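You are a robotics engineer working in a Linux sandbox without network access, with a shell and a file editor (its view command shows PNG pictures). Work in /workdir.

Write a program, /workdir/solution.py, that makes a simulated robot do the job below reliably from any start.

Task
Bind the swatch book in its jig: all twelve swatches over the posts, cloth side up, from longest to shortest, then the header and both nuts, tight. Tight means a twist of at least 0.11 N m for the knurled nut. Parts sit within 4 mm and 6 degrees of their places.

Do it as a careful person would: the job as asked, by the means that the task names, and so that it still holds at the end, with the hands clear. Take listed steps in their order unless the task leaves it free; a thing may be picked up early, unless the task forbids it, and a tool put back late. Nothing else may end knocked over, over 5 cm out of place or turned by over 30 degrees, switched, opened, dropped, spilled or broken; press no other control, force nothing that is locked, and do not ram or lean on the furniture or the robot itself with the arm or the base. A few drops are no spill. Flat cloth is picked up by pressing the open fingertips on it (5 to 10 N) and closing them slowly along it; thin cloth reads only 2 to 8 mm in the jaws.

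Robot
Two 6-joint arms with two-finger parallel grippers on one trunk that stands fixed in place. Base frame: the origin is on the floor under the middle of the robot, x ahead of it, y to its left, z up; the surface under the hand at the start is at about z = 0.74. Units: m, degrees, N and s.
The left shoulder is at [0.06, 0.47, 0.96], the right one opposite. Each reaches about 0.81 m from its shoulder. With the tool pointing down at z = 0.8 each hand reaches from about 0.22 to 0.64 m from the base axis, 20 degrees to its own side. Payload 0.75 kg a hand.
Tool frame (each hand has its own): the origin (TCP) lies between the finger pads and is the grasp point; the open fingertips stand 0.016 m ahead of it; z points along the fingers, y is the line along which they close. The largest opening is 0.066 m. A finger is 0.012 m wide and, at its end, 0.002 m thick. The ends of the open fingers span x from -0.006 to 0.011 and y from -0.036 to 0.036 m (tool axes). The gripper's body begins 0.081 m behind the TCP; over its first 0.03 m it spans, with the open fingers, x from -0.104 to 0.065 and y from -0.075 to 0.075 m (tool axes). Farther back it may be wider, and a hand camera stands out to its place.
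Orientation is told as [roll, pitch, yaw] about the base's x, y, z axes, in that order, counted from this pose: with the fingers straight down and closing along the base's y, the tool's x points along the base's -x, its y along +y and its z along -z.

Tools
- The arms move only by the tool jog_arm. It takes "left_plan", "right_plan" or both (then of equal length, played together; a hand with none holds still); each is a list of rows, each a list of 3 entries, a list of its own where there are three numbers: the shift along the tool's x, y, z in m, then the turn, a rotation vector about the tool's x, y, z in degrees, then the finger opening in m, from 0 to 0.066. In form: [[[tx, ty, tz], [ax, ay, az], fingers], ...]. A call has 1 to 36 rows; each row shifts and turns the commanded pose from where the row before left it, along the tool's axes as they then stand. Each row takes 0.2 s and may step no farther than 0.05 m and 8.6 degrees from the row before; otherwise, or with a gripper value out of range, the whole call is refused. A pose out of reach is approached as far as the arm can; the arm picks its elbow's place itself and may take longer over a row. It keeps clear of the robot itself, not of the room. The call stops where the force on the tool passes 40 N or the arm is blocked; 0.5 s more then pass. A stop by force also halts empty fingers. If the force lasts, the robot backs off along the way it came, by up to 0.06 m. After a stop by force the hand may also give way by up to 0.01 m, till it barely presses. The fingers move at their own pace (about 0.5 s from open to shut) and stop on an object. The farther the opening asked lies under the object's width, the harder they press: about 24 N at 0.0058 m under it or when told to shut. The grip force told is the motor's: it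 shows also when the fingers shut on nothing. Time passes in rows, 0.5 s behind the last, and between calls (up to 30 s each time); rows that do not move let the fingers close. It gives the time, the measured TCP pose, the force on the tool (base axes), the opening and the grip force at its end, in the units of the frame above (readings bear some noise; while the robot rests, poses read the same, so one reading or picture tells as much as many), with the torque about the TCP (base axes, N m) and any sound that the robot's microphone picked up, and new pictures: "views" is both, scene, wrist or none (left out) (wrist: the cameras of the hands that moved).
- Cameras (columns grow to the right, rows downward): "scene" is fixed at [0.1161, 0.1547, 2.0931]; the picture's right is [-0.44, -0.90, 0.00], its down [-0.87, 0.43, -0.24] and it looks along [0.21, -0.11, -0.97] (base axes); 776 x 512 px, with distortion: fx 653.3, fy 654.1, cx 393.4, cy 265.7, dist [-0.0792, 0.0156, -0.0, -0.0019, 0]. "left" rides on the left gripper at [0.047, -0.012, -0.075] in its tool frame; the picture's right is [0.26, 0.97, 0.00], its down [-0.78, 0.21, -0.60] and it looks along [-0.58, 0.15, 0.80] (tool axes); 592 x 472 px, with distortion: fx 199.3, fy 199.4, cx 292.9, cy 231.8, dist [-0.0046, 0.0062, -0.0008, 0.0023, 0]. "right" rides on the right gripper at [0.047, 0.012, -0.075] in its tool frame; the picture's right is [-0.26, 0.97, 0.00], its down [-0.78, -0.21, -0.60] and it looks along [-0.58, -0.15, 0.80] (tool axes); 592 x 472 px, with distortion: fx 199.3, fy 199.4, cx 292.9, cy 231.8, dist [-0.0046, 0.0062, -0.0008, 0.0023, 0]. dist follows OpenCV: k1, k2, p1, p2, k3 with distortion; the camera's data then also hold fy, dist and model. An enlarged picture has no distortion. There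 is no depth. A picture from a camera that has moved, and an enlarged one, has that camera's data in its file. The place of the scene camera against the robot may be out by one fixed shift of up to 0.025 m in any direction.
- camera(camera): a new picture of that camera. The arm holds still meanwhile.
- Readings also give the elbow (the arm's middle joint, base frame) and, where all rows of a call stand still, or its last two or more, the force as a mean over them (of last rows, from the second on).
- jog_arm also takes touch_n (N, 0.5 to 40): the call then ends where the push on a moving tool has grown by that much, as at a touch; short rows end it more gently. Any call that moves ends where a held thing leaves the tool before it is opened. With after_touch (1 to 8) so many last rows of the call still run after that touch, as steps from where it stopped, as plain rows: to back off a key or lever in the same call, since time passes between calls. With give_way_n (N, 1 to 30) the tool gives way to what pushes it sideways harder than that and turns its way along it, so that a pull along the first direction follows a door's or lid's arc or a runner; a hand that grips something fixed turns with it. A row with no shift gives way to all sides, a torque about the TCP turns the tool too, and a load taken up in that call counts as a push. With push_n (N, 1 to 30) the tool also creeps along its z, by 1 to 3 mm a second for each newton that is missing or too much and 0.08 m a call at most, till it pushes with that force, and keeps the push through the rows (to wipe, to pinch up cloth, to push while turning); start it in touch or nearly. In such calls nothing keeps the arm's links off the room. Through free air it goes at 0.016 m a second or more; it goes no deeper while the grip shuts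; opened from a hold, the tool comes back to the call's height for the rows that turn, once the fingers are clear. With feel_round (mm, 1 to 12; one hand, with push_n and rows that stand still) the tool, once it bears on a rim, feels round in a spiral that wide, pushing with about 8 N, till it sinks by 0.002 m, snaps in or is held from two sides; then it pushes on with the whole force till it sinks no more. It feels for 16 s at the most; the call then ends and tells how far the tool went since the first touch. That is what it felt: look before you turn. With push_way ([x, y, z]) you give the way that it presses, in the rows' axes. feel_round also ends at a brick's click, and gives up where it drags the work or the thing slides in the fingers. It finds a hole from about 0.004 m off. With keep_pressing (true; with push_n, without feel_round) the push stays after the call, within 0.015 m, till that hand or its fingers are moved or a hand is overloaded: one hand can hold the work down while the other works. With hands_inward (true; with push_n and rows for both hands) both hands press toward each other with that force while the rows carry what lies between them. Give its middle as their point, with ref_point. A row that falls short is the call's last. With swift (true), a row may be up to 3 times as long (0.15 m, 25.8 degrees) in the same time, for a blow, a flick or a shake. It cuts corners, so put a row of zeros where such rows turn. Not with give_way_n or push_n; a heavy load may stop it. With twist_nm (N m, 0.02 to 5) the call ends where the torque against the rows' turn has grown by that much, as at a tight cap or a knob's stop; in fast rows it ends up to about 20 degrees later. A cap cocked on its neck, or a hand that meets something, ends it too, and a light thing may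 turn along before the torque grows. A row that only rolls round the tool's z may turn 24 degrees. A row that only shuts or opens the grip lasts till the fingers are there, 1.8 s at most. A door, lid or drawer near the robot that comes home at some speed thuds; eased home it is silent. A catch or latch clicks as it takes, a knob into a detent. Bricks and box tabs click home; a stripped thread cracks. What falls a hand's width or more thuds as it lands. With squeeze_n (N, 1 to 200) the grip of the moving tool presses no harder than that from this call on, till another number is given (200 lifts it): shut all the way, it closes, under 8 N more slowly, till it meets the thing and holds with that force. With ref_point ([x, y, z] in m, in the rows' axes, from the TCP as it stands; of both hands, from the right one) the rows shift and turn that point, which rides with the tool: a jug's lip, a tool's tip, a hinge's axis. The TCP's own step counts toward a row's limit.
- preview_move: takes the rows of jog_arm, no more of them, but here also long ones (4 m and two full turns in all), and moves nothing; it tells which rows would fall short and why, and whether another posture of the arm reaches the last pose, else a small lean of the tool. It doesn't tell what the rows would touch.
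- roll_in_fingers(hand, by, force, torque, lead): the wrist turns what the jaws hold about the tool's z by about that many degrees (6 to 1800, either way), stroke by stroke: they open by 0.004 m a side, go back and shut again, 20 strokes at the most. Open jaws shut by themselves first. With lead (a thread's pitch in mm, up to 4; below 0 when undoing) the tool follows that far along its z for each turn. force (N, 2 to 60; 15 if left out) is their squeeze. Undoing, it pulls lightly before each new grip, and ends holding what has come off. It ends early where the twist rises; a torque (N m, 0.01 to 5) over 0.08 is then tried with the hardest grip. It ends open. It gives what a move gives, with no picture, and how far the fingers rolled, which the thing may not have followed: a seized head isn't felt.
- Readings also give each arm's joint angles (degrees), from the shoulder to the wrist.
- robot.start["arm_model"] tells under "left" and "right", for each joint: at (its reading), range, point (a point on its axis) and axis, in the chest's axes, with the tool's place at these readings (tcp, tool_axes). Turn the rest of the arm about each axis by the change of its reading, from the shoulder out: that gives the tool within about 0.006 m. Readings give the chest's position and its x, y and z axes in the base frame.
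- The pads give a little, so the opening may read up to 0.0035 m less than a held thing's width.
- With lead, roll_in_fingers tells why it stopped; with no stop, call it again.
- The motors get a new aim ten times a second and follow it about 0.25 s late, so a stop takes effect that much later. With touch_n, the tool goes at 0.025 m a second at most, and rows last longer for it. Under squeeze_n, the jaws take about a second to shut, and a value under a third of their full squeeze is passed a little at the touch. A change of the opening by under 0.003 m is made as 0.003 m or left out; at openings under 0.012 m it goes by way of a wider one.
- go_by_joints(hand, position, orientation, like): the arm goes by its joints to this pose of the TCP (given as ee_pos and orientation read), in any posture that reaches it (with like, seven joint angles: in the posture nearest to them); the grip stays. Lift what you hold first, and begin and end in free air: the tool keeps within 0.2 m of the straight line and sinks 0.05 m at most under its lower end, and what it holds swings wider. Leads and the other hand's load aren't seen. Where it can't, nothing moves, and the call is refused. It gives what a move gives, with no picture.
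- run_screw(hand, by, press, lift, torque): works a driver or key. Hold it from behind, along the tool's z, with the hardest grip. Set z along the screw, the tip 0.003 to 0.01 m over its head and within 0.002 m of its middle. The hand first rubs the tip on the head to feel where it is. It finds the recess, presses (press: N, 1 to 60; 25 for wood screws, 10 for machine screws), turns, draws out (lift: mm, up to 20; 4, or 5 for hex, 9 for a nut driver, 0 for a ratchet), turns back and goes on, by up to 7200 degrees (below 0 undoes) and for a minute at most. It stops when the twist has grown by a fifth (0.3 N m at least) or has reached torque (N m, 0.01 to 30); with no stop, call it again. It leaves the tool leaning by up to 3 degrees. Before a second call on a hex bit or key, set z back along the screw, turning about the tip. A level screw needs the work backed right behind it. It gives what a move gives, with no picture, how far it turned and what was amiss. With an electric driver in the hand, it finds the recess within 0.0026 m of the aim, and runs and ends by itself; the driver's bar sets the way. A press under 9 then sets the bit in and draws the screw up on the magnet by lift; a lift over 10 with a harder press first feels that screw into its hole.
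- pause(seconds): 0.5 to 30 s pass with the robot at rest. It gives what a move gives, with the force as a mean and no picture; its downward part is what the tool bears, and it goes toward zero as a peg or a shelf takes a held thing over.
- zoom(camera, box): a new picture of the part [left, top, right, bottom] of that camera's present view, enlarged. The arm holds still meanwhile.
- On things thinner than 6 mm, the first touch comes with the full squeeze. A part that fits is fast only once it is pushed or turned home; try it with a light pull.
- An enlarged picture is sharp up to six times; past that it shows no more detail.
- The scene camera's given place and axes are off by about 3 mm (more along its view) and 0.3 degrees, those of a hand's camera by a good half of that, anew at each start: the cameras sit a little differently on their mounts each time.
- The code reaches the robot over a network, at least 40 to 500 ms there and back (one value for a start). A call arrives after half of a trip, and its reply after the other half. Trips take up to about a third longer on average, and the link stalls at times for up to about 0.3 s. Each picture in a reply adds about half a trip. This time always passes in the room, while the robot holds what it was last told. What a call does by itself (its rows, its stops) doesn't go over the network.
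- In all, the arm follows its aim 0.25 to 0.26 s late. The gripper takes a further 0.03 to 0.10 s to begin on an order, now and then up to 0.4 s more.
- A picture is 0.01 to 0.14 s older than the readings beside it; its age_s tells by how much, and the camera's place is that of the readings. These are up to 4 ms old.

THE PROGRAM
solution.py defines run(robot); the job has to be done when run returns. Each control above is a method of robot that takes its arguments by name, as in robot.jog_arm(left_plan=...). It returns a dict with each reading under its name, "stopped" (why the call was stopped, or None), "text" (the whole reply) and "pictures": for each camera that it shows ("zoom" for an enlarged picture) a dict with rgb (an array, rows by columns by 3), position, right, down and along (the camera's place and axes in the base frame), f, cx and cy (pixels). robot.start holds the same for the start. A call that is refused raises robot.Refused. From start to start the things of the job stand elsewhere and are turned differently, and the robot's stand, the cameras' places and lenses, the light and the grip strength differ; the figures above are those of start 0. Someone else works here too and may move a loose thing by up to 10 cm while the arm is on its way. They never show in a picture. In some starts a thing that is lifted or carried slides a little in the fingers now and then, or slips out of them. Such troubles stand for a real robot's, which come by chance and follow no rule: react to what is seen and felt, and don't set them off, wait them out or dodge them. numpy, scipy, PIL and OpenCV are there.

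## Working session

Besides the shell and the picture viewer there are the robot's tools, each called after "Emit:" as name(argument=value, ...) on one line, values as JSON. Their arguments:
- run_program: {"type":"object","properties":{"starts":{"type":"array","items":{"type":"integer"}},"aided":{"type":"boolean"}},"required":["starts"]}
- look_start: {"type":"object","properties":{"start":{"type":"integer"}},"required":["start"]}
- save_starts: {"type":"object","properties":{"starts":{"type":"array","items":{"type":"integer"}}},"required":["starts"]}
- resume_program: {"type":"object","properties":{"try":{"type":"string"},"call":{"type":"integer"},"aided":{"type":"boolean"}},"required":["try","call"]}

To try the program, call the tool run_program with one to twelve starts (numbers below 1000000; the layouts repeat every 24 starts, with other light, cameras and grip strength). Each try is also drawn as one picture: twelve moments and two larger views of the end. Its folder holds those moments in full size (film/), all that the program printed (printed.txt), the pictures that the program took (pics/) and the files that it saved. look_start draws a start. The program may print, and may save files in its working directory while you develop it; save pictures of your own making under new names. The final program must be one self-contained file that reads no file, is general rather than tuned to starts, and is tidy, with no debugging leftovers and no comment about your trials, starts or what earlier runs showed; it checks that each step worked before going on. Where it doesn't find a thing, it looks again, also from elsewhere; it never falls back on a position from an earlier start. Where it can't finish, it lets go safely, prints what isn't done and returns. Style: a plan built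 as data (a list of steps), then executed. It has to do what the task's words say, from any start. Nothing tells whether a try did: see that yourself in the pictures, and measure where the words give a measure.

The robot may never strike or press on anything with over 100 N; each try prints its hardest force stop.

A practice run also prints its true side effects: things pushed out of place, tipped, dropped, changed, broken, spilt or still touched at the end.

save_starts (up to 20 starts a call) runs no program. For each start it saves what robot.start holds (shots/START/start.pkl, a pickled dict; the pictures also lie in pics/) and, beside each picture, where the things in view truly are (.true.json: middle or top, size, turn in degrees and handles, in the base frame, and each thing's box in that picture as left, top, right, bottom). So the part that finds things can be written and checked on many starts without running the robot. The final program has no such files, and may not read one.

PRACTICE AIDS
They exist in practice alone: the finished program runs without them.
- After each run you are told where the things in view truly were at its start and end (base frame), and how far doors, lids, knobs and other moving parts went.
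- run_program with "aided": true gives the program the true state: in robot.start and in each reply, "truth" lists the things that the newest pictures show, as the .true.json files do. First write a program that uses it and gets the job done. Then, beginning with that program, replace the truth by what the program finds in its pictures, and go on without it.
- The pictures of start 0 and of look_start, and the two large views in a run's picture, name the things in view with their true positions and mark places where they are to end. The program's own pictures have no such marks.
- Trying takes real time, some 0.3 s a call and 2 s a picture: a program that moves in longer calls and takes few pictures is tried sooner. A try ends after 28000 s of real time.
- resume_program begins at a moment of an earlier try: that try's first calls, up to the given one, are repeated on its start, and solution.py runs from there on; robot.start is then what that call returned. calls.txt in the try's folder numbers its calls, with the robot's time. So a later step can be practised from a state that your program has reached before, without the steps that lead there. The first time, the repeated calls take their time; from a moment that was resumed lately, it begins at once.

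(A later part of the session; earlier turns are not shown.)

```bash
cd /workdir; sed -n 280,320p src/c_arm.py; sed -n 1,48p src/d_parts.py; cat src/e_survey.py
```

```text
                J[:3] += np.cross(J[3:].T, apply(inv(here @ inv(FINGERTIPS)), apply(here, point)) @ tcp[:3, :3].T).T
                miss = np.r_[apply(T, point) - apply(here, point), turn_of(T @ inv(here))]
                q = q + np.linalg.lstsq(np.r_[weigh[:, None] * J, np.diag(1 / ease)], np.r_[weigh * miss, (self.q - q) / ease], rcond=None)[0]
            slight = ((q - self.q) * self.way < 0) & (abs(q - self.q) < np.array([0, 0.2, 0.5, 0, 0, 0]) * DEG)
            ease = np.where(slight, 1e-6, ease)
        count = int(np.linalg.norm(apply(T, point) - apply(self.pose, point)) / 0.005) + 1
        path = [self.q + (q - self.q) * (k + 1) / count for k in range(count)]
        if stir:
            sway = np.linalg.pinv(J[:2] * (1, 0, 0, 0, 1, 0))
            path += [q + sway @ (np.cos(k * 0.8), np.sin(k * 0.8)) * stir * np.sin(np.pi * k / 24) for k in range(1, 25)]
        self.follow(path, free)

    def miss(self, T, point=(0, 0, 0)):
        return apply(self.pose, point) - apply(T, point)

    def settle(self, T, point=(0, 0, 0), across=0.001, height=0.002, tries=5):
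        """Creeps till the point is at its place; tells whether it got there."""
        for attempt in range(tries + 1):
            miss = self.miss(T, point)
            askew = abs(turn_of(self.pose @ inv(T))[2]) * HOLE_Y
            note("   settle", attempt, mm(miss), mm(askew))
            if np.hypot(*miss[:2]) + askew < across and abs(miss[2]) < height:
                return True
            if attempt < tries:
                self.creep(T, point)
        return False


def enlarged(robot, camera, whole, points):
    """An enlarged picture of the part of a camera's view that holds the points."""
    uv = whole.project(points)
    size = np.array([whole.width, whole.height], float)
    low, high = np.clip(uv.min(0), 0, size), np.clip(uv.max(0), 0, size)
    half = size / 2 * np.clip(((high - low) / size).max(), 1 / 6, 0.98)
    middle = np.clip((low + high) / 2, half, size - half)
    box = [int(v) for v in np.r_[middle - half, middle + half]]
    return View(robot.zoom(camera=camera, box=box)["pictures"]["zoom"])


# ---------------------------------------------------------------- the parts and how they look

CLEARLY, LEAST_MERIT = 0.85, {"swatch": 0.7, "header": 0.55, "nut": 0.7}


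@dataclass(eq=False)
class Part:
    kind: str                 # "swatch", "header" or "nut"
    name: str
    length: float
    thick: float
    post: float = 0.0         # a nut's place across the book
    T: np.ndarray = None      # where it was last seen, None if that is not known
    placed: bool = False
    tint: np.ndarray = None   # a swatch's colour against the table's
    missed_at: np.ndarray = None          # where a hand's camera has looked for it in vain
    to_go: float = 0.0        # how far a nut on its post has yet to run down, by the count of its turns

    def corners(self, grow=0.0):
        if self.kind == "nut":
            outline = arc((0, 0, 0), NUT_RADIUS + grow, 12)[:, :2]
        else:
            outline = [(x, y) for x in (HEAD + grow, HEAD - self.length - grow) for y in (-WIDTH / 2 - grow, WIDTH / 2 + grow)]
        return np.array([(x, y, z) for x, y in outline for z in (0, -self.thick)])

    def footprint(self):
        low, high = self.corners().min(0), self.corners().max(0)
        return np.array([(x, y, 0) for x in np.linspace(low[0], high[0], int(self.length / 0.008) + 2) for y in np.linspace(low[1], high[1], 7)])

    def middle(self):
        return np.array([0 if self.kind == "nut" else HEAD - self.length / 2, 0, 0])

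    def toppled(self):
        return self.kind == "nut" and tilt(self.T) > 45 * DEG


def pitched(angle):
    """A turn of a part's frame that lowers its tail."""
    return frame(turn((0, -angle, 0)))


def nut_at(T, lying, yaw=0.0):
    """The pose of a nut with the same middle as at T, turned by yaw: standing, or lying with its foot toward its heading."""
    middle = apply(T, (0, 0, -NUT_HEIGHT / 2))
    return level(*middle, heading(T) + yaw) @ pitched(90 * DEG * lying) @ shift(z=NUT_HEIGHT / 2)


def box_outline(front, back, half, sides="fblr", z=0.0):
# ---------------------------------------------------------------- the table, seen from above

XS, YS = np.arange(0.12, 0.9, CELL), np.arange(-0.48, 0.64, CELL)
CARD_SLOPE, TRUNK_FRONT = 2.0, 0.165
LYING_FLAT, LYING_ANYHOW, SEEN_CLOSE = doubt_of(1e-4, 0.003), doubt_of(1e-4, 0.1), doubt_of(0.01, 0.15)


def overhead_view(robot):
    """One sharp picture of the work area, as the scene camera would take it looking straight down."""
    whole, plane = View(robot.camera(camera="scene")["pictures"]["scene"]), shift(z=RIBS)
    base, seen, _ = whole.patch(plane, XS, YS)
    total = np.float32(seen[..., None]) * 1e-3
    img = base * total
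    for x in (0.32, 0.62):
        for y in (-0.27, 0.07, 0.41):
            corners = [(x + i * 0.19, y + j * 0.21, TABLE) for i in (-1, 1) for j in (-1, 1)]
            tile, shown, _ = enlarged(robot, "scene", whole, np.array(corners)).patch(plane, XS, YS)
            both = np.float32(shown & seen)[..., None]
            exposure = (cv2.blur(base * both, (61, 61)) + 0.1) / (cv2.blur(tile * both, (61, 61)) + 0.1)
            share = cv2.distanceTransform(np.uint8(shown), cv2.DIST_L1, 3)[..., None]
            img, total = img + tile * exposure * share, total + share
    x, y, z = whole.T[:3, 3]
    return View(dict(rgb=img / (total + 1e-9), f=(z - RIBS) / CELL, cx=(y - YS[0]) / CELL, cy=(x - XS[0]) / CELL,
                     position=(x, y, z), right=(0, 1, 0), down=(1, 0, 0), along=-UP))


def like_table(ratio, slack=1.0):
    red, green, blue = np.moveaxis(np.log(ratio + 0.01), -1, 0)
    return (abs(red - green) < 0.09 * slack) & (abs(blue - green) < 0.13 * slack) & (green > -0.6) & (green < 0.35)


def table_colour(view):
    colours, seen, _ = view.patch(shift(z=TABLE), span(0.52, 0.25)[::4], span(0.07, 0.42)[::4])
    colours = colours[seen]
    colour = np.median(colours, axis=0)
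    for slack in (2, 1):
        colour = np.median(colours[like_table(colours / colour, slack)], axis=0)
    return colour


def tint_of(colour, table):
    return np.zeros(3) if colour is None else np.log(colour / table + 0.2)


def find_card(view, table):
    """The outline of the leaning instruction card and the two ends of its foot; None if there is none."""
    values, _, points = view.patch(shift(z=TABLE), XS, YS)
    pale = cv2.morphologyEx(np.uint8((values / table)[..., 2] > 1.55), cv2.MORPH_CLOSE, np.ones((4, 4)))
    labels, _ = ndimage.label(pale)
    areas = np.bincount(labels.ravel())[1:] * CELL ** 2
    if areas.max(initial=0) < 0.012:
        return None
    hull = cv2.convexHull(np.float32(points[labels == 1 + np.argmax(areas)][:, :2]))
    hull = cv2.approxPolyDP(hull, 0.004, True)[:, 0].astype(float)
    ends = max(zip(hull, np.roll(hull, 1, axis=0)), key=lambda e: abs(e[0][1] - e[1][1]) - 2 * (e[0][0] + e[1][0]))
    return np.c_[hull, np.full(len(hull), TABLE)], sorted(ends, key=lambda p: p[1])


def find_posts(view, table):
    """The pose of the posts' tips, from the back of the book in its jig."""
    values, seen, points = view.patch(shift(z=BACK_TOP), XS, YS)
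    match, T = best_rectangle(navy(values / table) * seen, points, BACK_LENGTH, BACK_WIDTH, np.arange(-15, 16, 3) * DEG)
    if match < 0.6:
        return None
    like = likeness(view.colour(T, span(0, 0.05), span(0, 0.02)))
    fit = fit_pose(view, lambda pose: [(box_outline(BACK_LENGTH / 2, -BACK_LENGTH / 2, BACK_WIDTH / 2), like, 0.0003)],
                   T, [0.01, 0.01, 1e-4, 1e-4, 1e-4, 0.05], 0.003)
    return fit.T @ shift(POSTS_AHEAD, 0, POST_TOP - BACK_TOP)


def jig_bodies(grow=0.0):
    """Base plate, rim and posts, in the frame of the posts' tips."""
    boxes = [np.array([(i * (x + grow) - POSTS_AHEAD, j * (y + grow), z - POST_TOP) for i in (-1, 1) for j in (-1, 1) for z in (TABLE, top)])
             for x, y, top in ((0.112, 0.054, 0.748), (0.107, 0.049, RIBS))]
    return boxes + [post_corners(y, grow) for y in (-HOLE_Y, HOLE_Y)]


def post_corners(y, grow=0.0):
    return np.vstack([arc((0, y, z), POST_RADIUS + grow, 8)[:, :3] for z in (grow, BACK_TOP - POST_TOP)])


def seen_at_height(T, eye, z):
    """A pose, moved along the line of sight to this height."""
    ray = T[:3, 3] - eye
    return shift(*ray * (z - T[2, 3]) / ray[2]) @ T


def on_others(part):
    """Whether a flat part lies so high that there may be another one under it."""
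    return part.kind != "nut" and apply(part.T, part.middle())[2] - part.thick > RIBS + 0.003


def lies_at(part, T, place):
    return np.linalg.norm(apply(T, part.middle()) - apply(place, part.middle())) < 0.006


class Table:
    """What lies where, and how high things stand."""

    def __init__(self, robot):
        self.robot = robot
        self.swatches = [Part("swatch", "swatch %d" % (i + 1), length, SWATCH_THICK) for i, length in enumerate(SWATCH_LENGTHS)]
        self.header = Part("header", "the header", HEADER_LENGTH, HEADER_THICK)
        self.nuts = [Part("nut", "the %s nut" % name, 2 * NUT_RADIUS, NUT_HEIGHT, post) for name, post in (("left", HOLE_Y), ("right", -HOLE_Y))]
        self.parts = self.swatches + [self.header] + self.nuts
        self.posts = self.card = self.overhead = self.top = self.fixed = None
        self.bare = np.zeros((len(XS), len(YS)), bool)
        self.slots = []           # the middles of the places where swatches lay on ribs
        self.lift = None          # what has to be added to the told height of the scene camera

    def swatch_of(self, length, tint=None):
        """The swatch that a length and a colour fit best; the colours are learnt as the swatches are first seen."""
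        def mismatch(part):
            by_colour = 1 if tint is None or part.tint is None else np.linalg.norm(tint - part.tint) / 0.12
            return by_colour + np.log1p(((part.length - length) / 0.004) ** 2)
        return min(self.swatches, key=mismatch)

    def from_above(self):
        """The view from above, with the colour of the table; the arms have to be out of the way."""
        view = overhead_view(self.robot)
        if self.lift is None:
            lengths = [length for _, length in find_swatches(view, RIBS + SWATCH_THICK, XS, YS, LYING_FLAT)]
            if len(lengths) < 4:
                raise Trouble("the swatches are not to be seen")
            true = sum(self.swatch_of(length).length for length in lengths)
            self.lift = (true / sum(lengths) - 1) * (view.T[2, 3] - RIBS)
        view.T[2, 3] += self.lift
        return view, table_colour(view)

    def survey(self):
        """Finds the loose parts anew."""
        view, colour = self.overhead = self.from_above()
        self.card = find_card(view, colour)
        if self.card:
            view.cover(self.card[0])
        if self.posts is None:
            self.posts = find_posts(view, colour)
        if self.posts is None:
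            raise Trouble("the jig is not to be seen")
        before = {part: part.T for part in self.parts if not part.placed}
        for part in before:
            part.T = None
        for doubt in (LYING_FLAT, LYING_ANYHOW):
            self.spot(view, colour, XS, YS, doubt)
        eye, moved = view.T[:3, 3], []
        for part in before:
            if part.T is not None and self.fixed is not None:
                places = [T for other, T in before.items() if T is not None and other.length == part.length]
                same = [T for T in places if lies_at(part, seen_at_height(part.T, eye, T[2, 3]), T)]
                if same:
                    part.T = seen_at_height(part.T, eye, same[0][2, 3])
                else:
                    moved.append(part)
        for part in moved:
            support = np.percentile(self.heights(part)[cells(apply(part.T, part.footprint()))], 70)
            part.T = seen_at_height(part.T, eye, support + part.thick)
            note("  moved", part.name, show(part.T))
        self.map_heights()

    def spot(self, view, colour, xs, ys, doubt):
        """Enters those parts in a picture whose places are not known; small ones may lie on larger ones, too."""
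        missing = any(part.T is None for part in self.swatches)
        for T, length in find_swatches(view, RIBS + SWATCH_THICK, xs, ys, doubt) if missing else []:
            tint = tint_of(cloth_colour(view, T), colour)
            part = self.swatch_of(length, tint)
            if part.T is None:
                part.T, part.tint = T, tint if part.tint is None else part.tint
        hidden = view.covered
        for on_top in (False, True):
            view.covered = hidden.copy()
            for part in self.parts:
                if part.T is not None and not (on_top and part.kind == "swatch"):
                    view.cover(part.corners(0.002), part.T)
            for body in jig_bodies(0.002)[2 * on_top:]:
                view.cover(body, self.posts)
            if self.header.T is None:
                self.header.T = find_header(view, self.header, colour, TABLE + HEADER_THICK, xs, ys, doubt)
            lost = [nut for nut in self.nuts if nut.T is None]
            if lost:
                found = find_nuts(view, colour, TABLE + NUT_HEIGHT, xs, ys, doubt, len(lost))
                for nut, T in zip(lost, sorted(found, key=lambda T: -T[1, 3])):
                    nut.T = T
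        view.covered = hidden

    def out_of_order(self):
        """The swatches whose cloth does not show at its place in the stack."""
        view, colour = self.from_above()
        wrong = []
        for part in self.swatches:
            strip = view.colour(self.seat(part), span(HEAD - part.length + 0.005, 0.002), span(0, 0.02))
            if self.swatch_of(part.length + 0.005, tint_of(strip, colour)) is not part:
                wrong.append(part)
        return wrong

    def map_heights(self):
        """Works out how high the fixed things stand; what has once been seen as bare table stays so."""
        view, colour = self.overhead
        view.covered[:] = 0
        pictured = view.patch(shift(z=TABLE), XS, YS)[1]
        for part in self.parts:
            if part.T is not None and part.T[2, 3] - part.thick < TABLE + 0.005:
                view.cover(part.corners(0.003), part.T)
        for body in jig_bodies(0.003):
            view.cover(body, self.posts)
        values, seen, _ = view.patch(shift(z=TABLE), XS, YS)
        bare = like_table(cv2.GaussianBlur(values, (0, 0), 0.8) / colour) | (pictured & ~seen)
        labels, _ = ndimage.label(cv2.medianBlur(np.uint8(bare), 5) | self.bare)
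        bare = self.bare = labels == 1 + np.argmax(np.bincount(labels.ravel())[1:])
        self.top = cv2.fillConvexPoly(np.zeros(bare.shape, np.uint8), cv2.convexHull(cv2.findNonZero(np.uint8(bare))), 1)
        self.top = cv2.erode(self.top, np.ones((7, 7)))
        self.fixed = np.float32(np.where(bare | (self.top == 0), TABLE, RIBS))
        self.fixed[XS < TRUNK_FRONT] = TABLE + 0.04
        for body in jig_bodies()[:2]:
            raise_to(self.fixed, apply(self.posts, body))
        if self.card:
            right, left = self.card[1]
            along = unit(left - right)
            x, y = np.meshgrid(XS - right[0], YS - right[1], indexing="ij")
            sideways, behind = x * along[0] + y * along[1], x * along[1] - y * along[0]
            beside = (sideways < -0.01) | (sideways > np.linalg.norm(left - right) + 0.01)
            self.fixed = np.maximum(self.fixed, np.float32(np.where(beside | (behind < 0), TABLE, RIBS + CARD_SLOPE * behind)))

    def resting(self, part):
        """The part's pose, raised if it was measured lower than the ground under it allows."""
        ground = np.percentile(self.fixed[cells(apply(part.T, part.footprint()))], 40)
        return raised(part.T, ground + part.thick) if tilt(part.T) < 2.5 * DEG else part.T

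    def under(self, part):
        """The flat parts that go over the posts before this one."""
        return [other for other in self.parts[:self.parts.index(part)] if other.kind != "nut"]

    def seat(self, part):
        """The pose in which a part is to end."""
        z = BACK_TOP + sum(other.thick for other in self.under(part)) + part.thick
        return self.posts @ shift(0, part.post, z - POST_TOP)

    def cover_book(self, view):
        """Marks the posts and what is on them as hiding the things behind."""
        for body in jig_bodies(0.001)[2:]:
            view.cover(body, self.posts)
        for part in self.parts:
            if part.placed:
                view.cover(part.corners(0.001), part.T)

    def over_posts(self, part):
        return np.linalg.norm(gap(self.seat(part), part.T)[:2]) < 0.025

    def caught(self, part):
        """Whether a flat part hangs on the posts."""
        off = gap(self.seat(part), part.T)
        return part.kind != "nut" and np.hypot(*off[:2]) < 0.005 and abs(off[5]) < 6 * DEG and part.T[2, 3] - part.thick < POST_TOP - 0.002

    def heights(self, part, in_its_turn=False, without=None):
        """The heights of all but this part: now, or when the parts before it will be in their seats."""
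        heights = self.fixed.copy()
        for index, other in enumerate(self.parts):
            T = self.seat(other) if in_its_turn and index < self.parts.index(part) else other.T
            if T is not None and other not in (part, without):
                raise_to(heights, apply(T, other.corners()))
        return heights


def cells(points):
    return (np.clip(((points[..., 0] - XS[0]) / CELL).round().astype(int), 0, len(XS) - 1),
            np.clip(((points[..., 1] - YS[0]) / CELL).round().astype(int), 0, len(YS) - 1))


def raise_to(heights, corners):
    """Enters a convex body in a height map."""
    inside = cv2.fillConvexPoly(np.zeros(heights.shape, np.uint8), cv2.convexHull(np.int32(cells(corners)[::-1]).T.copy()), 1) > 0
    heights[inside] = np.maximum(heights[inside], corners[:, 2].max())
```

```bash
cd /workdir; cat src/f_calibrate.py src/g_route.py
```

```text
# ---------------------------------------------------------------- where a hand truly is

TRAVEL = 0.875                # height of the fingertips on the way from place to place


def park_pose(arm):
    return shift(0.02, arm.side * 0.22, 0.92) @ pointing(0, -arm.side * 90 * DEG)


def within_reach(arm, T):
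    """The pose, leaned forward as far as the shoulder's lower stop demands."""
    for lean in np.arange(0, 8, 0.5) * DEG:
        leaned = T @ frame(turn((0, -lean, 0)))
        if arm.slopes(leaned)[0] > arm.lowest_slope + 0.2 * DEG:
            return leaned
    raise Trouble("a pose is out of reach")


def travel(arm, T):
    """Up, across and down."""
    if not arm.in_step:
        arm.move(arm.pulled_in(raised(arm.pose, TRAVEL)), step=0.015)
        arm.swing_to(arm.q)
    arm.move(arm.pulled_in(raised(arm.pose, TRAVEL)), arm.pulled_in(raised(T, TRAVEL)), T)


def fit_fingers(arm, view):
    """The place of the camera on the hand, from the fingers in its picture, and how sure that is."""
    covered, view.covered = view.covered, np.zeros_like(view.covered)
    edges = finger_edges(arm.width)
    fit = fit_pose(view, lambda pose: [(edges, darkness, 0.0)], view.T @ inv(arm.mount), MOUNT_DOUBT, 0.003,
                   view.T @ inv(arm.told_mount))
    view.covered = covered
    return gap(view.T @ inv(arm.told_mount), fit.T), fit.support[0]


def match_heads(view, swatches, slack):
    """Pairs the heads in a picture with known swatches, allowing for one common shift."""
    x, y = view.T[:2, 3] + 0.1 * view.T[:2, 2]
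    heads = find_heads(view, RIBS + SWATCH_THICK, span(x, 0.25), span(y, 0.25))
    if not heads:
        return []
    offsets = np.array([[T[:2, 3] - part.T[:2, 3] for part in swatches] for T in heads])
    shifts = [d for d in offsets.reshape(-1, 2) if np.linalg.norm(d) < slack] + [np.zeros(2)]
    common = max(shifts, key=lambda d: np.exp(-((offsets - d) ** 2).sum(2) / 0.02 ** 2).sum() - np.linalg.norm(d) / 0.1)
    pairs = []
    for i, j in np.argwhere(np.linalg.norm(offsets - common, axis=2) < 0.025):
        T = heads[i] @ level(0, 0, 0, 0 if heads[i][:3, 0] @ swatches[j].T[:3, 0] > 0 else np.pi)
        fit = fit_part(view, swatches[j], T, [0.02, 0.02, 0.02, slack, slack, 0.1], 0.002)
        if convincing(fit):
            pairs.append((swatches[j], fit.T))
    return pairs


def calibrate(arm, table):
    """Learns the arm's errors from pictures of the swatches, taken with the hand in several postures."""
    swatches = [part for part in table.swatches if part.T is not None and not part.placed]
    own = sorted(swatches, key=lambda part: -arm.side * part.T[1, 3])[:6]
    board, posts = np.mean([part.T[:2, 3] for part in own], axis=0), table.posts[:2, 3]
    holes = np.array([(0, -HOLE_Y, 0), (0, HOLE_Y, 0)])
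    sightings, mounts = [], []

    def misses(scaled):
        rows = [scaled]
        for q, told, known, rays in sightings:
            local = apply(inv(arm.hand(q, scaled * CALIBRATION_DOUBT) @ told @ arm.mount), known)
            rows.append((local - rays * np.linalg.norm(local, axis=1)[:, None]).ravel() / 0.001)
        return np.concatenate(rows)

    for place, z, lean, yaw in [(board - (0.03, 0), 0.92, 0, 0), (board, 0.88, 0, -50), (board + (0.06, 0), 0.88, 30, 0),
                                (board - (0.1, 0), 0.88, -10, 25), (board - (0.08, 0.1 * arm.side), 0.88, 25, -80),
                                (posts - (0.16, 0), 0.88, 0, 60), (posts - (0.05, 0), 0.88, 30, 0),
                                (posts, 0.88, 20, -50), (posts - (0.06, 0), 0.88, 10, 10)]:
        arm.move(arm.pulled_in(shift(*place, z) @ pointing(lean * DEG, arm.side * yaw * DEG), 0.01))
        view = arm.look()
        mounts.append(fit_fingers(arm, view))
        best = sorted(mounts, key=lambda m: -m[1])[:max(len(mounts) * 2 // 3, 1)]
        arm.mount = inv(nudge(inv(arm.told_mount), np.median([m[0] for m in best], axis=0)))
        pairs = match_heads(view, swatches, 0.025 if len(sightings) > 1 else 0.06)
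        if len(pairs) >= 2:
            sightings.append((arm.q, inv(arm.hand(arm.q)) @ view.hand, np.vstack([apply(part.T, holes) for part, _ in pairs]),
                              unit(np.vstack([apply(inv(view.T) @ T, holes) for _, T in pairs]))))
            result = least_squares(misses, arm.errors / CALIBRATION_DOUBT, loss="soft_l1", f_scale=2)
            arm.errors = result.x * CALIBRATION_DOUBT
        note("cal", arm.name, len(pairs), "fingers %.2f" % mounts[-1][1], mm(mounts[-1][0][:3]),
             "before", mm(np.mean([gap(p.T, T)[:3] for p, T in pairs], axis=0)) if pairs else None, "rms %.2f" % np.std(result.fun[23:]) if sightings else "")
    note("errors", np.round(arm.errors[:6] / DEG, 2), mm(arm.errors[6:9]), np.round(arm.errors[9:12] / DEG, 2), mm(arm.errors[12:15]), np.round(arm.errors[15:] / DEG, 2))
    if len(sightings) < 4 or np.median(abs(result.fun[len(CALIBRATION_DOUBT):])) > 1.5:
        raise Trouble("the %s hand could not be located" % arm.name)


def look_around(arm, table, part):
    """Looks for a part with a hand's camera, from one place after another."""
    for x, y in [(0.25, 0.35), (0.45, 0.35), (0.62, 0.3), (0.52, 0.12), (0.4, -0.02), (0.22, 0.08)]:
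        if part.T is None:
            travel(arm, arm.pulled_in(shift(x, arm.side * y, 0.88) @ pointing(0), 0.01))
            view = arm.look()
            x, y = view.T[:2, 3] + 0.1 * view.T[:2, 2]
            table.spot(view, table_colour(view), span(x, 0.18), span(y, 0.18), SEEN_CLOSE)
            table.map_heights()


# ---------------------------------------------------------------- which hand takes a part, and how

RELAY_COST = 2.5
CLEARANCES = [(0.008, 0.0), (0.005, 1.0), (0.003, 3.0), (0.0015, 6.0), (0.0, 10.0)]      # around the hand, and what each costs
NUT_OPENING = 0.029
NUT_GAPS = [(0.0062, 0.0062), (0.0062, 0.024), (0.0062, 0.043), (0.004, 0.004), (0.004, 0.02), (0.004, 0.045)]
FINGER_LENGTH, FLARE_LENGTH, TIP_THICK = 0.09, 0.06, 0.0025
FLARE_WIDE, FLARE_IN, FLARE_OUT = 0.36, 0.11, 0.42                          # how a finger grows from its tip
HAND_BODY = [((-0.022, -0.075, -0.117), (0.017, 0.075, -0.090)),            # rail
             ((-0.037, -0.040, -0.117), (0.028, 0.040, -0.100)),
             ((-0.110, -0.022, -0.153), (-0.037, 0.022, -0.105)),           # unused camera
             ((-0.032, -0.032, -0.210), (0.032, 0.032, -0.125))]            # wrist


@dataclass
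class Leg:
    """One carry: the arm, its hand's pose in the part's frame, and where the part is set down if not on the posts."""
    part: Part
    arm: Arm
    hold: np.ndarray          # while the part is carried
    cost: float
    grasp: np.ndarray = None  # as the fingers close: a nut may be taken from any side, and off their middle
    opening: float = OPEN
    sink: float = 0.0         # how much deeper than that the fingers take a nut, in case it slides
    stop: np.ndarray = None


def body_boxes(arm):
    y = arm.told_mount[1, 3]
    return np.array(HAND_BODY + [((0.03, y - 0.014, -0.115), (0.062, y + 0.014, -0.086))])


def box_points(low, high):
    grid = np.stack(np.meshgrid(*[np.linspace(a, b, int((b - a) / 0.014) + 2) for a, b in zip(low, high)]), -1).reshape(-1, 3)
    return grid[(grid[:, 0] == low[0]) | (grid[:, 0] == high[0]) | (grid[:, 2] == high[2])]


def finger_points(opening):
    depth = np.r_[0:0.02:0.003, 0.02:FINGER_LENGTH:0.01]
    flare = np.minimum(depth, FLARE_LENGTH)
    section = [(-1, 0, FLARE_IN), (1, 0, FLARE_IN)] + [(x, TIP_THICK, FLARE_OUT) for x in (-0.7, 0, 0.7)]
    return np.vstack([np.c_[x * (TIP_HALF + FLARE_WIDE * flare), side * (opening / 2 + y + slope * flare), -depth]
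                      for side in (-1, 1) for x, y, slope in section])


def distance_from_hand(arm, points, jaws):
    """For points in the hand's frame; negative inside it. The fingers count at all openings between those in jaws."""
    outside = [np.maximum(low - points, points - high) for low, high in body_boxes(arm)]
    if jaws:
        x, y, z = np.moveaxis(points, -1, 0)
        flare = np.clip(-z, 0, FLARE_LENGTH)
        sideways = np.maximum(min(jaws) / 2 + FLARE_IN * flare - abs(y), abs(y) - max(jaws) / 2 - TIP_THICK - FLARE_OUT * flare)
        outside.append(np.stack([abs(x) - TIP_HALF - FLARE_WIDE * flare, sideways, np.maximum(z, -FINGER_LENGTH - z)], -1))
    return np.min([np.linalg.norm(np.maximum(d, 0), axis=-1) + np.minimum(d.max(-1), 0) for d in outside], axis=0)


def widened(heights, radius):
    return cv2.dilate(heights, cv2.getStructuringElement(cv2.MORPH_ELLIPSE, (2 * round(radius / CELL) + 1,) * 2))


class Room:
    """The heights around a part, and how closely a hand has to pass them."""

    def __init__(self, arms, table, part, in_its_turn=False, without=None):
        self.heights = table.heights(part, in_its_turn, without)
        self.rest = None if part.T is None else table.resting(part)
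        self.wider = [widened(self.heights, clearance) for clearance, _ in CLEARANCES]
        self.posts = apply(table.posts, [(0, y, -down) for y in (-HOLE_Y, HOLE_Y) for down in np.arange(POST_RADIUS, 0.07, 0.004)])
        self.bodies = {arm: np.vstack([box_points(*box) for box in body_boxes(arm)]) for arm in arms}

    def crowding(self, arm, poses, jaws=()):
        """What the nearness of things costs at each pose, with the fingers at the openings in jaws or left out."""
        poses = poses.reshape(-1, 4, 4)
        spare = distance_from_hand(arm, (self.posts - poses[:, None, :3, 3]) @ poses[:, :3, :3], jaws).min(1, initial=1) - POST_RADIUS
        costs = np.where(spare > -0.002, 6 * np.maximum(1 - spare / 0.008, 0) ** 2, np.inf)
        T, body = poses[costs < np.inf], self.bodies[arm]
        points = np.vstack([body] + [finger_points(opening) for opening in jaws]) @ T[:, :3, :3].transpose(0, 2, 1) + T[:, None, :3, 3]
        at, cost = cells(points), np.full(len(T), np.inf)
        for (clearance, price), heights in zip(CLEARANCES[::-1], self.wider[::-1]):
            least = np.where(np.arange(points.shape[1]) < len(body), 0.001 + 0.6 * clearance, -0.002)
            cost[np.all(points[..., 2] > heights[at] + least, axis=1)] = price
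        costs[costs < np.inf] += cost
        return costs


def strain(arm, T, rise=0.012):
    """What it costs to work with the hand at one or many poses and that much higher; infinite beyond its reach."""
    span, (slope, bend) = arm.outstretch(T), arm.slopes(T)
    stretch = np.maximum(np.linalg.norm(span, axis=-1), np.linalg.norm(span + rise * UP, axis=-1))
    spare, ahead = slope - arm.lowest_slope, ahead_of_trunk(T) - arm.errors[6]
    excesses = (stretch - 0.55) / 0.04, (4 * DEG - spare) / (2 * DEG), 2 - bend / (12 * DEG), 2 - ahead / 0.01
    cost = sum(np.maximum(excess, 0) ** 2 for excess in excesses)
    return np.where((stretch > STRETCH - 0.002) | (spare < 0.7 * DEG) | (bend < 12 * DEG) | (ahead < -0.01), np.inf, cost)


def about_upright(angles):
    return np.array([level(0, 0, 0, angle) for angle in angles])


def crosswise(hold):
    return abs(hold[1, 1]) < 0.5


def width_in(part, hold):
    return part.length if part.kind == "nut" or crosswise(hold) else WIDTH


def jaws_for(part, hold):
    """How wide the fingers are as they come down beside a part, and as they hold it."""
    return NUT_OPENING if part.kind == "nut" else min(width_in(part, hold) + 0.014, OPEN), width_in(part, hold)


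def holds_of(part):
    """Ways to hold a part, with their costs: flat ones by their sides, the fingertips level with their underside."""
    if part.kind == "nut":
        return [(shift(z=higher - 0.008 + 0.003 * lean) @ pointing(lean) @ shift(z=0.0015), (lean / (25 * DEG) - 1) ** 2 + 800 * higher)
                for higher in (0, 0.002) for lean in np.arange(6, 58, 3) * DEG]
    balance = part.middle()[0]
    places = [(x, 0) for x in balance + np.array([0, 0.02, -0.02, -0.013]) if HEAD - part.length + 0.007 < x < -0.008]
    places += [(balance, yaw) for yaw in (-90 * DEG, 90 * DEG) if part.kind == "header"]
    return [(shift(x, 0, TIP_HALF * abs(np.sin(lean)) - part.thick) @ pointing(lean, yaw), (lean / (32 * DEG)) ** 2 + 20 * abs(x - balance) + abs(yaw))
            for x, yaw in places for lean in np.arange(-30, 51, 5) * DEG]


def toppled_holds(leans, yaws):
    """Ways to hold a nut that lies on its side: by its flanks, or by its ends."""
    return [(shift(z=-NUT_HEIGHT / 2) @ pitched(-90 * DEG) @ pointing(lean * DEG, yaw * DEG) @ shift(z=0.003), 0.0) for lean in leans for yaw in yaws]


def grasps_for(arm, part, hold):
    """Sets of grasps that become this hold as the fingers shut: their poses, the opening, and what each costs."""
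    if part.toppled():
        swings = np.arange(-24, 25, 6) * DEG
        around = np.array([inv(part.T) @ nut_at(part.T, True, swing) for swing in swings])
        yield around @ hold, NUT_OPENING, (swings / (10 * DEG)) ** 2
    elif part.kind == "nut":
        swings = np.arange(-90, 91, 3) * DEG
        around = about_upright(swings + arm.azimuth(part.T) - heading(part.T)) @ hold
        for near, far in NUT_GAPS:
            for aside in {(far - near) / 2, (near - far) / 2}:
                yield around @ shift(y=aside), part.length + near + far, (swings / (60 * DEG)) ** 2 + 70 * abs(aside) + 700 * (0.0062 - near)
    else:
        swings = np.array([0, -6, 6, -12, 12] if part.kind == "header" else [0]) * DEG
        yield shift(*hold[:3, 3]) @ about_upright(swings) @ shift(*-hold[:3, 3]) @ hold, jaws_for(part, hold)[0], abs(swings) / (4 * DEG)


def first_legs(arms, room, part, holds=None):
    """For each hand and hold, the best way to take the part from where it lies."""
    legs, blocked = [], widened(room.heights, NUT_RADIUS - 0.002) > room.rest[2, 3] - part.thick + 0.003
    for arm in arms:
        for hold, cost in holds or holds_of(part):
            best = Leg(part, arm, hold, np.inf)
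            for grasps, opening, extra in grasps_for(arm, part, hold):
                poses = room.rest @ grasps
                costs = cost + extra + strain(arm, poses)
                if part.kind == "nut" and opening > NUT_OPENING + 0.002:
                    costs[blocked[cells(poses[:, :3, 3])]] = np.inf
                hopeful = costs < best.cost
                if hopeful.any():
                    costs[hopeful] += room.crowding(arm, poses[hopeful], (opening, width_in(part, hold)))
                k = np.argmin(costs)
                if costs[k] < best.cost and arm.posture(poses[k]) is not None:
                    best = Leg(part, arm, hold, costs[k], grasps[k], opening)
            legs.append(sunk(best, room) if part.kind == "nut" and not holds and best.cost < np.inf else best)
    return legs


def sunk(leg, room):
    """The leg with the deepest grasp that does not cost much more."""
    sinks = np.array([0.0035, 0.002, 0])
    poses = np.array([shift(z=-sink) for sink in sinks]) @ room.rest @ leg.grasp
    costs = strain(leg.arm, poses) + room.crowding(leg.arm, poses, (leg.opening, leg.part.length))
    k = np.argmax(costs < costs[-1] + 1.5)
    return replace(leg, sink=sinks[k]) if leg.arm.posture(poses[k]) is not None else leg


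def stroke_of(arm, seat, hold):
    """How far to either side of the line from its shoulder a hand can swing round a nut on its post."""
    swings = np.arange(0, 61, 2) * DEG
    poses = shift(*seat[:3, 3] + 0.008 * UP) @ about_upright(arm.azimuth(seat) + swings) @ hold
    possible = (strain(arm, poses, 0.02) < np.inf) & (arm.slopes(poses)[1] > 28 * DEG)
    return swings[np.cumprod(possible) > 0].max(initial=0)


def final_legs(arms, table, room, part):
    """For each hand and hold, what it costs to bring the part down over the posts."""
    seat, legs = table.seat(part), []
    for arm in arms:
        for hold, cost in holds_of(part):
            lean = tilt(hold @ pointing(0, heading(hold)).T)
            if part.kind == "nut":
                stroke = stroke_of(arm, seat, hold)
                cost += 4 * (1 - stroke / (60 * DEG)) if stroke > 25 * DEG and lean < 40 * DEG else np.inf
            else:
                low = shift(z=0.004) @ seat @ hold
                cost += strain(arm, low, POST_TOP + part.thick + 0.008 - seat[2, 3]) + 2 * room.crowding(arm, low)[0]
                cost = cost if cost < np.inf and lean < 42 * DEG and not crosswise(hold) and arm.posture(low) is not None else np.inf
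            legs.append(Leg(part, arm, hold, cost))
    return legs


def cheapest(legs):
    return min(legs, key=lambda leg: leg.cost)


def free_stops(table, room, part, margin):
    """Places where a part can be set down: on bare table, or on the ribs that another swatch has left."""
    outline = part.footprint()
    core = outline * 4 if part.kind == "nut" else part.middle() + 0.55 * (outline - part.middle())
    crowded = widened(room.heights, margin)
    middles = np.mgrid[0.2:0.72:0.008, -0.42:0.56:0.02, 0:1:1j].reshape(3, -1).T
    for yaw in np.arange(-180, 180, 30 if part.kind == "nut" else 15) * DEG:
        T = level(0, 0, TABLE + part.thick, yaw) @ shift(*-part.middle())
        free = middles[np.all(crowded[cells(middles[:, None] + apply(T, outline))] < TABLE + 0.001, axis=1)]
        for middle in free[np.all(table.top[cells(free[:, None] + apply(T, core))], axis=1)]:
            yield shift(*middle) @ T
    for middle in table.slots if part.kind == "swatch" else []:
        for yaw in np.array([0, -15, 15, 180, 165, 195]) * DEG:
            T = middle @ level(0, 0, 0, yaw) @ shift(*-part.middle())
            if np.all(crowded[cells(apply(T, outline))] < RIBS + 0.0015):
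                yield T


def best_relay(part, stops, firsts, seconds, rooms, limit=np.inf):
    """The first leg to the stop that suits one of the firsts and one of the seconds best, if that costs under limit."""
    stops = np.array(stops).reshape(-1, 4, 4)
    firsts, seconds = (sorted((leg for leg in legs if leg.cost < np.inf), key=lambda leg: leg.cost)[:45] for legs in (firsts, seconds))
    if not (firsts and seconds and len(stops)):
        return None
    round_one = part.kind == "nut" and tilt(stops[0]) < DEG
    facing = {arm: stops @ about_upright(arm.azimuth(stops) - heading(stops)) if round_one else stops for arm in {leg.arm for leg in seconds}}
    walk = 2 * np.linalg.norm(stops[:, :2, 3] - part.T[:2, 3], axis=1)
    put = np.array([leg.cost + walk + strain(leg.arm, stops @ leg.hold) for leg in firsts])
    take = np.array([leg.cost + strain(leg.arm, facing[leg.arm] @ leg.hold) for leg in seconds])

    def first_that_fits(legs, costs, room, place, limit):
        best = None
        for i in np.argsort(costs)[:8]:
            if costs[i] < limit:
                T = place(legs[i].arm) @ legs[i].hold
                cost = costs[i] + room.crowding(legs[i].arm, T, jaws_for(part, legs[i].hold))[0]
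                if cost < limit and legs[i].arm.posture(T) is not None:
                    best, limit = legs[i], cost
        return best, limit
    relay, bounds = None, put.min(0) + take.min(0)
    for k in np.argsort(bounds)[:400]:
        if bounds[k] >= limit - 0.1:
            break
        first, cost = first_that_fits(firsts, put[:, k], rooms[0], lambda arm: stops[k], limit - take[:, k].min())
        second, more = first_that_fits(seconds, take[:, k], rooms[1], lambda arm: facing[arm][k], limit - cost) if first else (None, 0)
        if second:
            relay, limit = replace(first, cost=cost + more, stop=stops[k]), cost + more
            relay.then = second  # debug
    return relay


def way_upright(arms, table, room, part):
    """A leg that stands a toppled nut up by a quarter turn of the hand, or else lays it where that can be done."""
    stops = list(free_stops(table, room, part, 0.02))
    steep, any_way = toppled_holds((50, 52, 54), [0]) + toppled_holds((-36, -38, -40), [180]), toppled_holds(range(-10, 51, 10), (0, 90, 180, 270))
    return (best_relay(part, stops, first_legs(arms, room, part, steep), final_legs(arms, table, room, part), (room, room))
            or best_relay(part, [nut_at(T, True) for T in stops], first_legs(arms, room, part, any_way),
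                          [Leg(part, arm, hold, cost) for arm in arms for hold, cost in steep], (room, room)))


def route(arms, table, part, without=None):
    """The first leg of the best way to the posts, straight there or by a stop; None if there is no way."""
    room = Room(arms, table, part, without=without)
    if part.toppled():
        return way_upright(arms, table, room, part)
    firsts, finals = first_legs(arms, room, part), final_legs(arms, table, room, part)
    direct = cheapest(replace(first, cost=first.cost + final.cost + 12 * on_others(part)) for first, final in zip(firsts, finals))
    if RELAY_COST + cheapest(firsts).cost + cheapest(finals).cost < direct.cost:
        stops = list(free_stops(table, room, part, 0.02 if part.kind == "nut" else 0.006))
        direct = best_relay(part, stops, firsts, finals, (room, room), direct.cost - RELAY_COST) or direct
    return direct if direct.cost < np.inf else None


def way_aside(arms, table, part, away_from=None):
    """A leg that takes a part to an open place beside the line of the jig; None if there is none."""
    rooms = Room(arms, table, part), Room(arms, table, part, in_its_turn=True)
    if part.toppled():
        return way_upright(arms, table, rooms[0], part)
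    stops = [T for T in free_stops(table, rooms[0], part, 0.02) if abs(T[1, 3] - table.posts[1, 3]) > 0.17 and T[0, 3] > 0.35
             and (away_from is None or np.linalg.norm(T[:2, 3] - away_from.T[:2, 3]) > 0.15)]
    firsts = first_legs(arms, rooms[0], part)
    return (best_relay(part, stops, firsts, final_legs(arms, table, rooms[1], part), rooms)
            or best_relay(part, stops, firsts, [Leg(part, arm, hold, cost) for arm in arms for hold, cost in holds_of(part)], rooms))


def gets_shut_in(arms, table, part):
    """Whether the growing stack would make a part much harder to take than it is now."""
    if np.linalg.norm(part.T[:2, 3] - table.posts[:2, 3]) > 0.2 or part.toppled():
        return part.toppled()
    now, later = (cheapest(first_legs(arms, Room(arms, table, part, turn), part)).cost for turn in (False, True))
    return later > now + 1.5


def next_leg(arms, table, part):
    """The next carry that gets a part nearer to the posts; it may be one that clears another part out of its way."""
    leg = route(arms, table, part)
    others = [other for other in table.parts if other is not part and other.T is not None and not other.placed]
    others.sort(key=lambda other: np.linalg.norm(other.T[:2, 3] - part.T[:2, 3]) - 0.2 * (other.kind != "swatch"))
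    for other in others[:6]:
        if leg is None and route(arms, table, part, without=other):
            leg = way_aside(arms, table, other, away_from=part)
    leg = leg or way_aside(arms, table, part, away_from=part)
    if leg is None:
        raise Trouble("no hand can bring %s to the posts" % part.name)
    return leg
```

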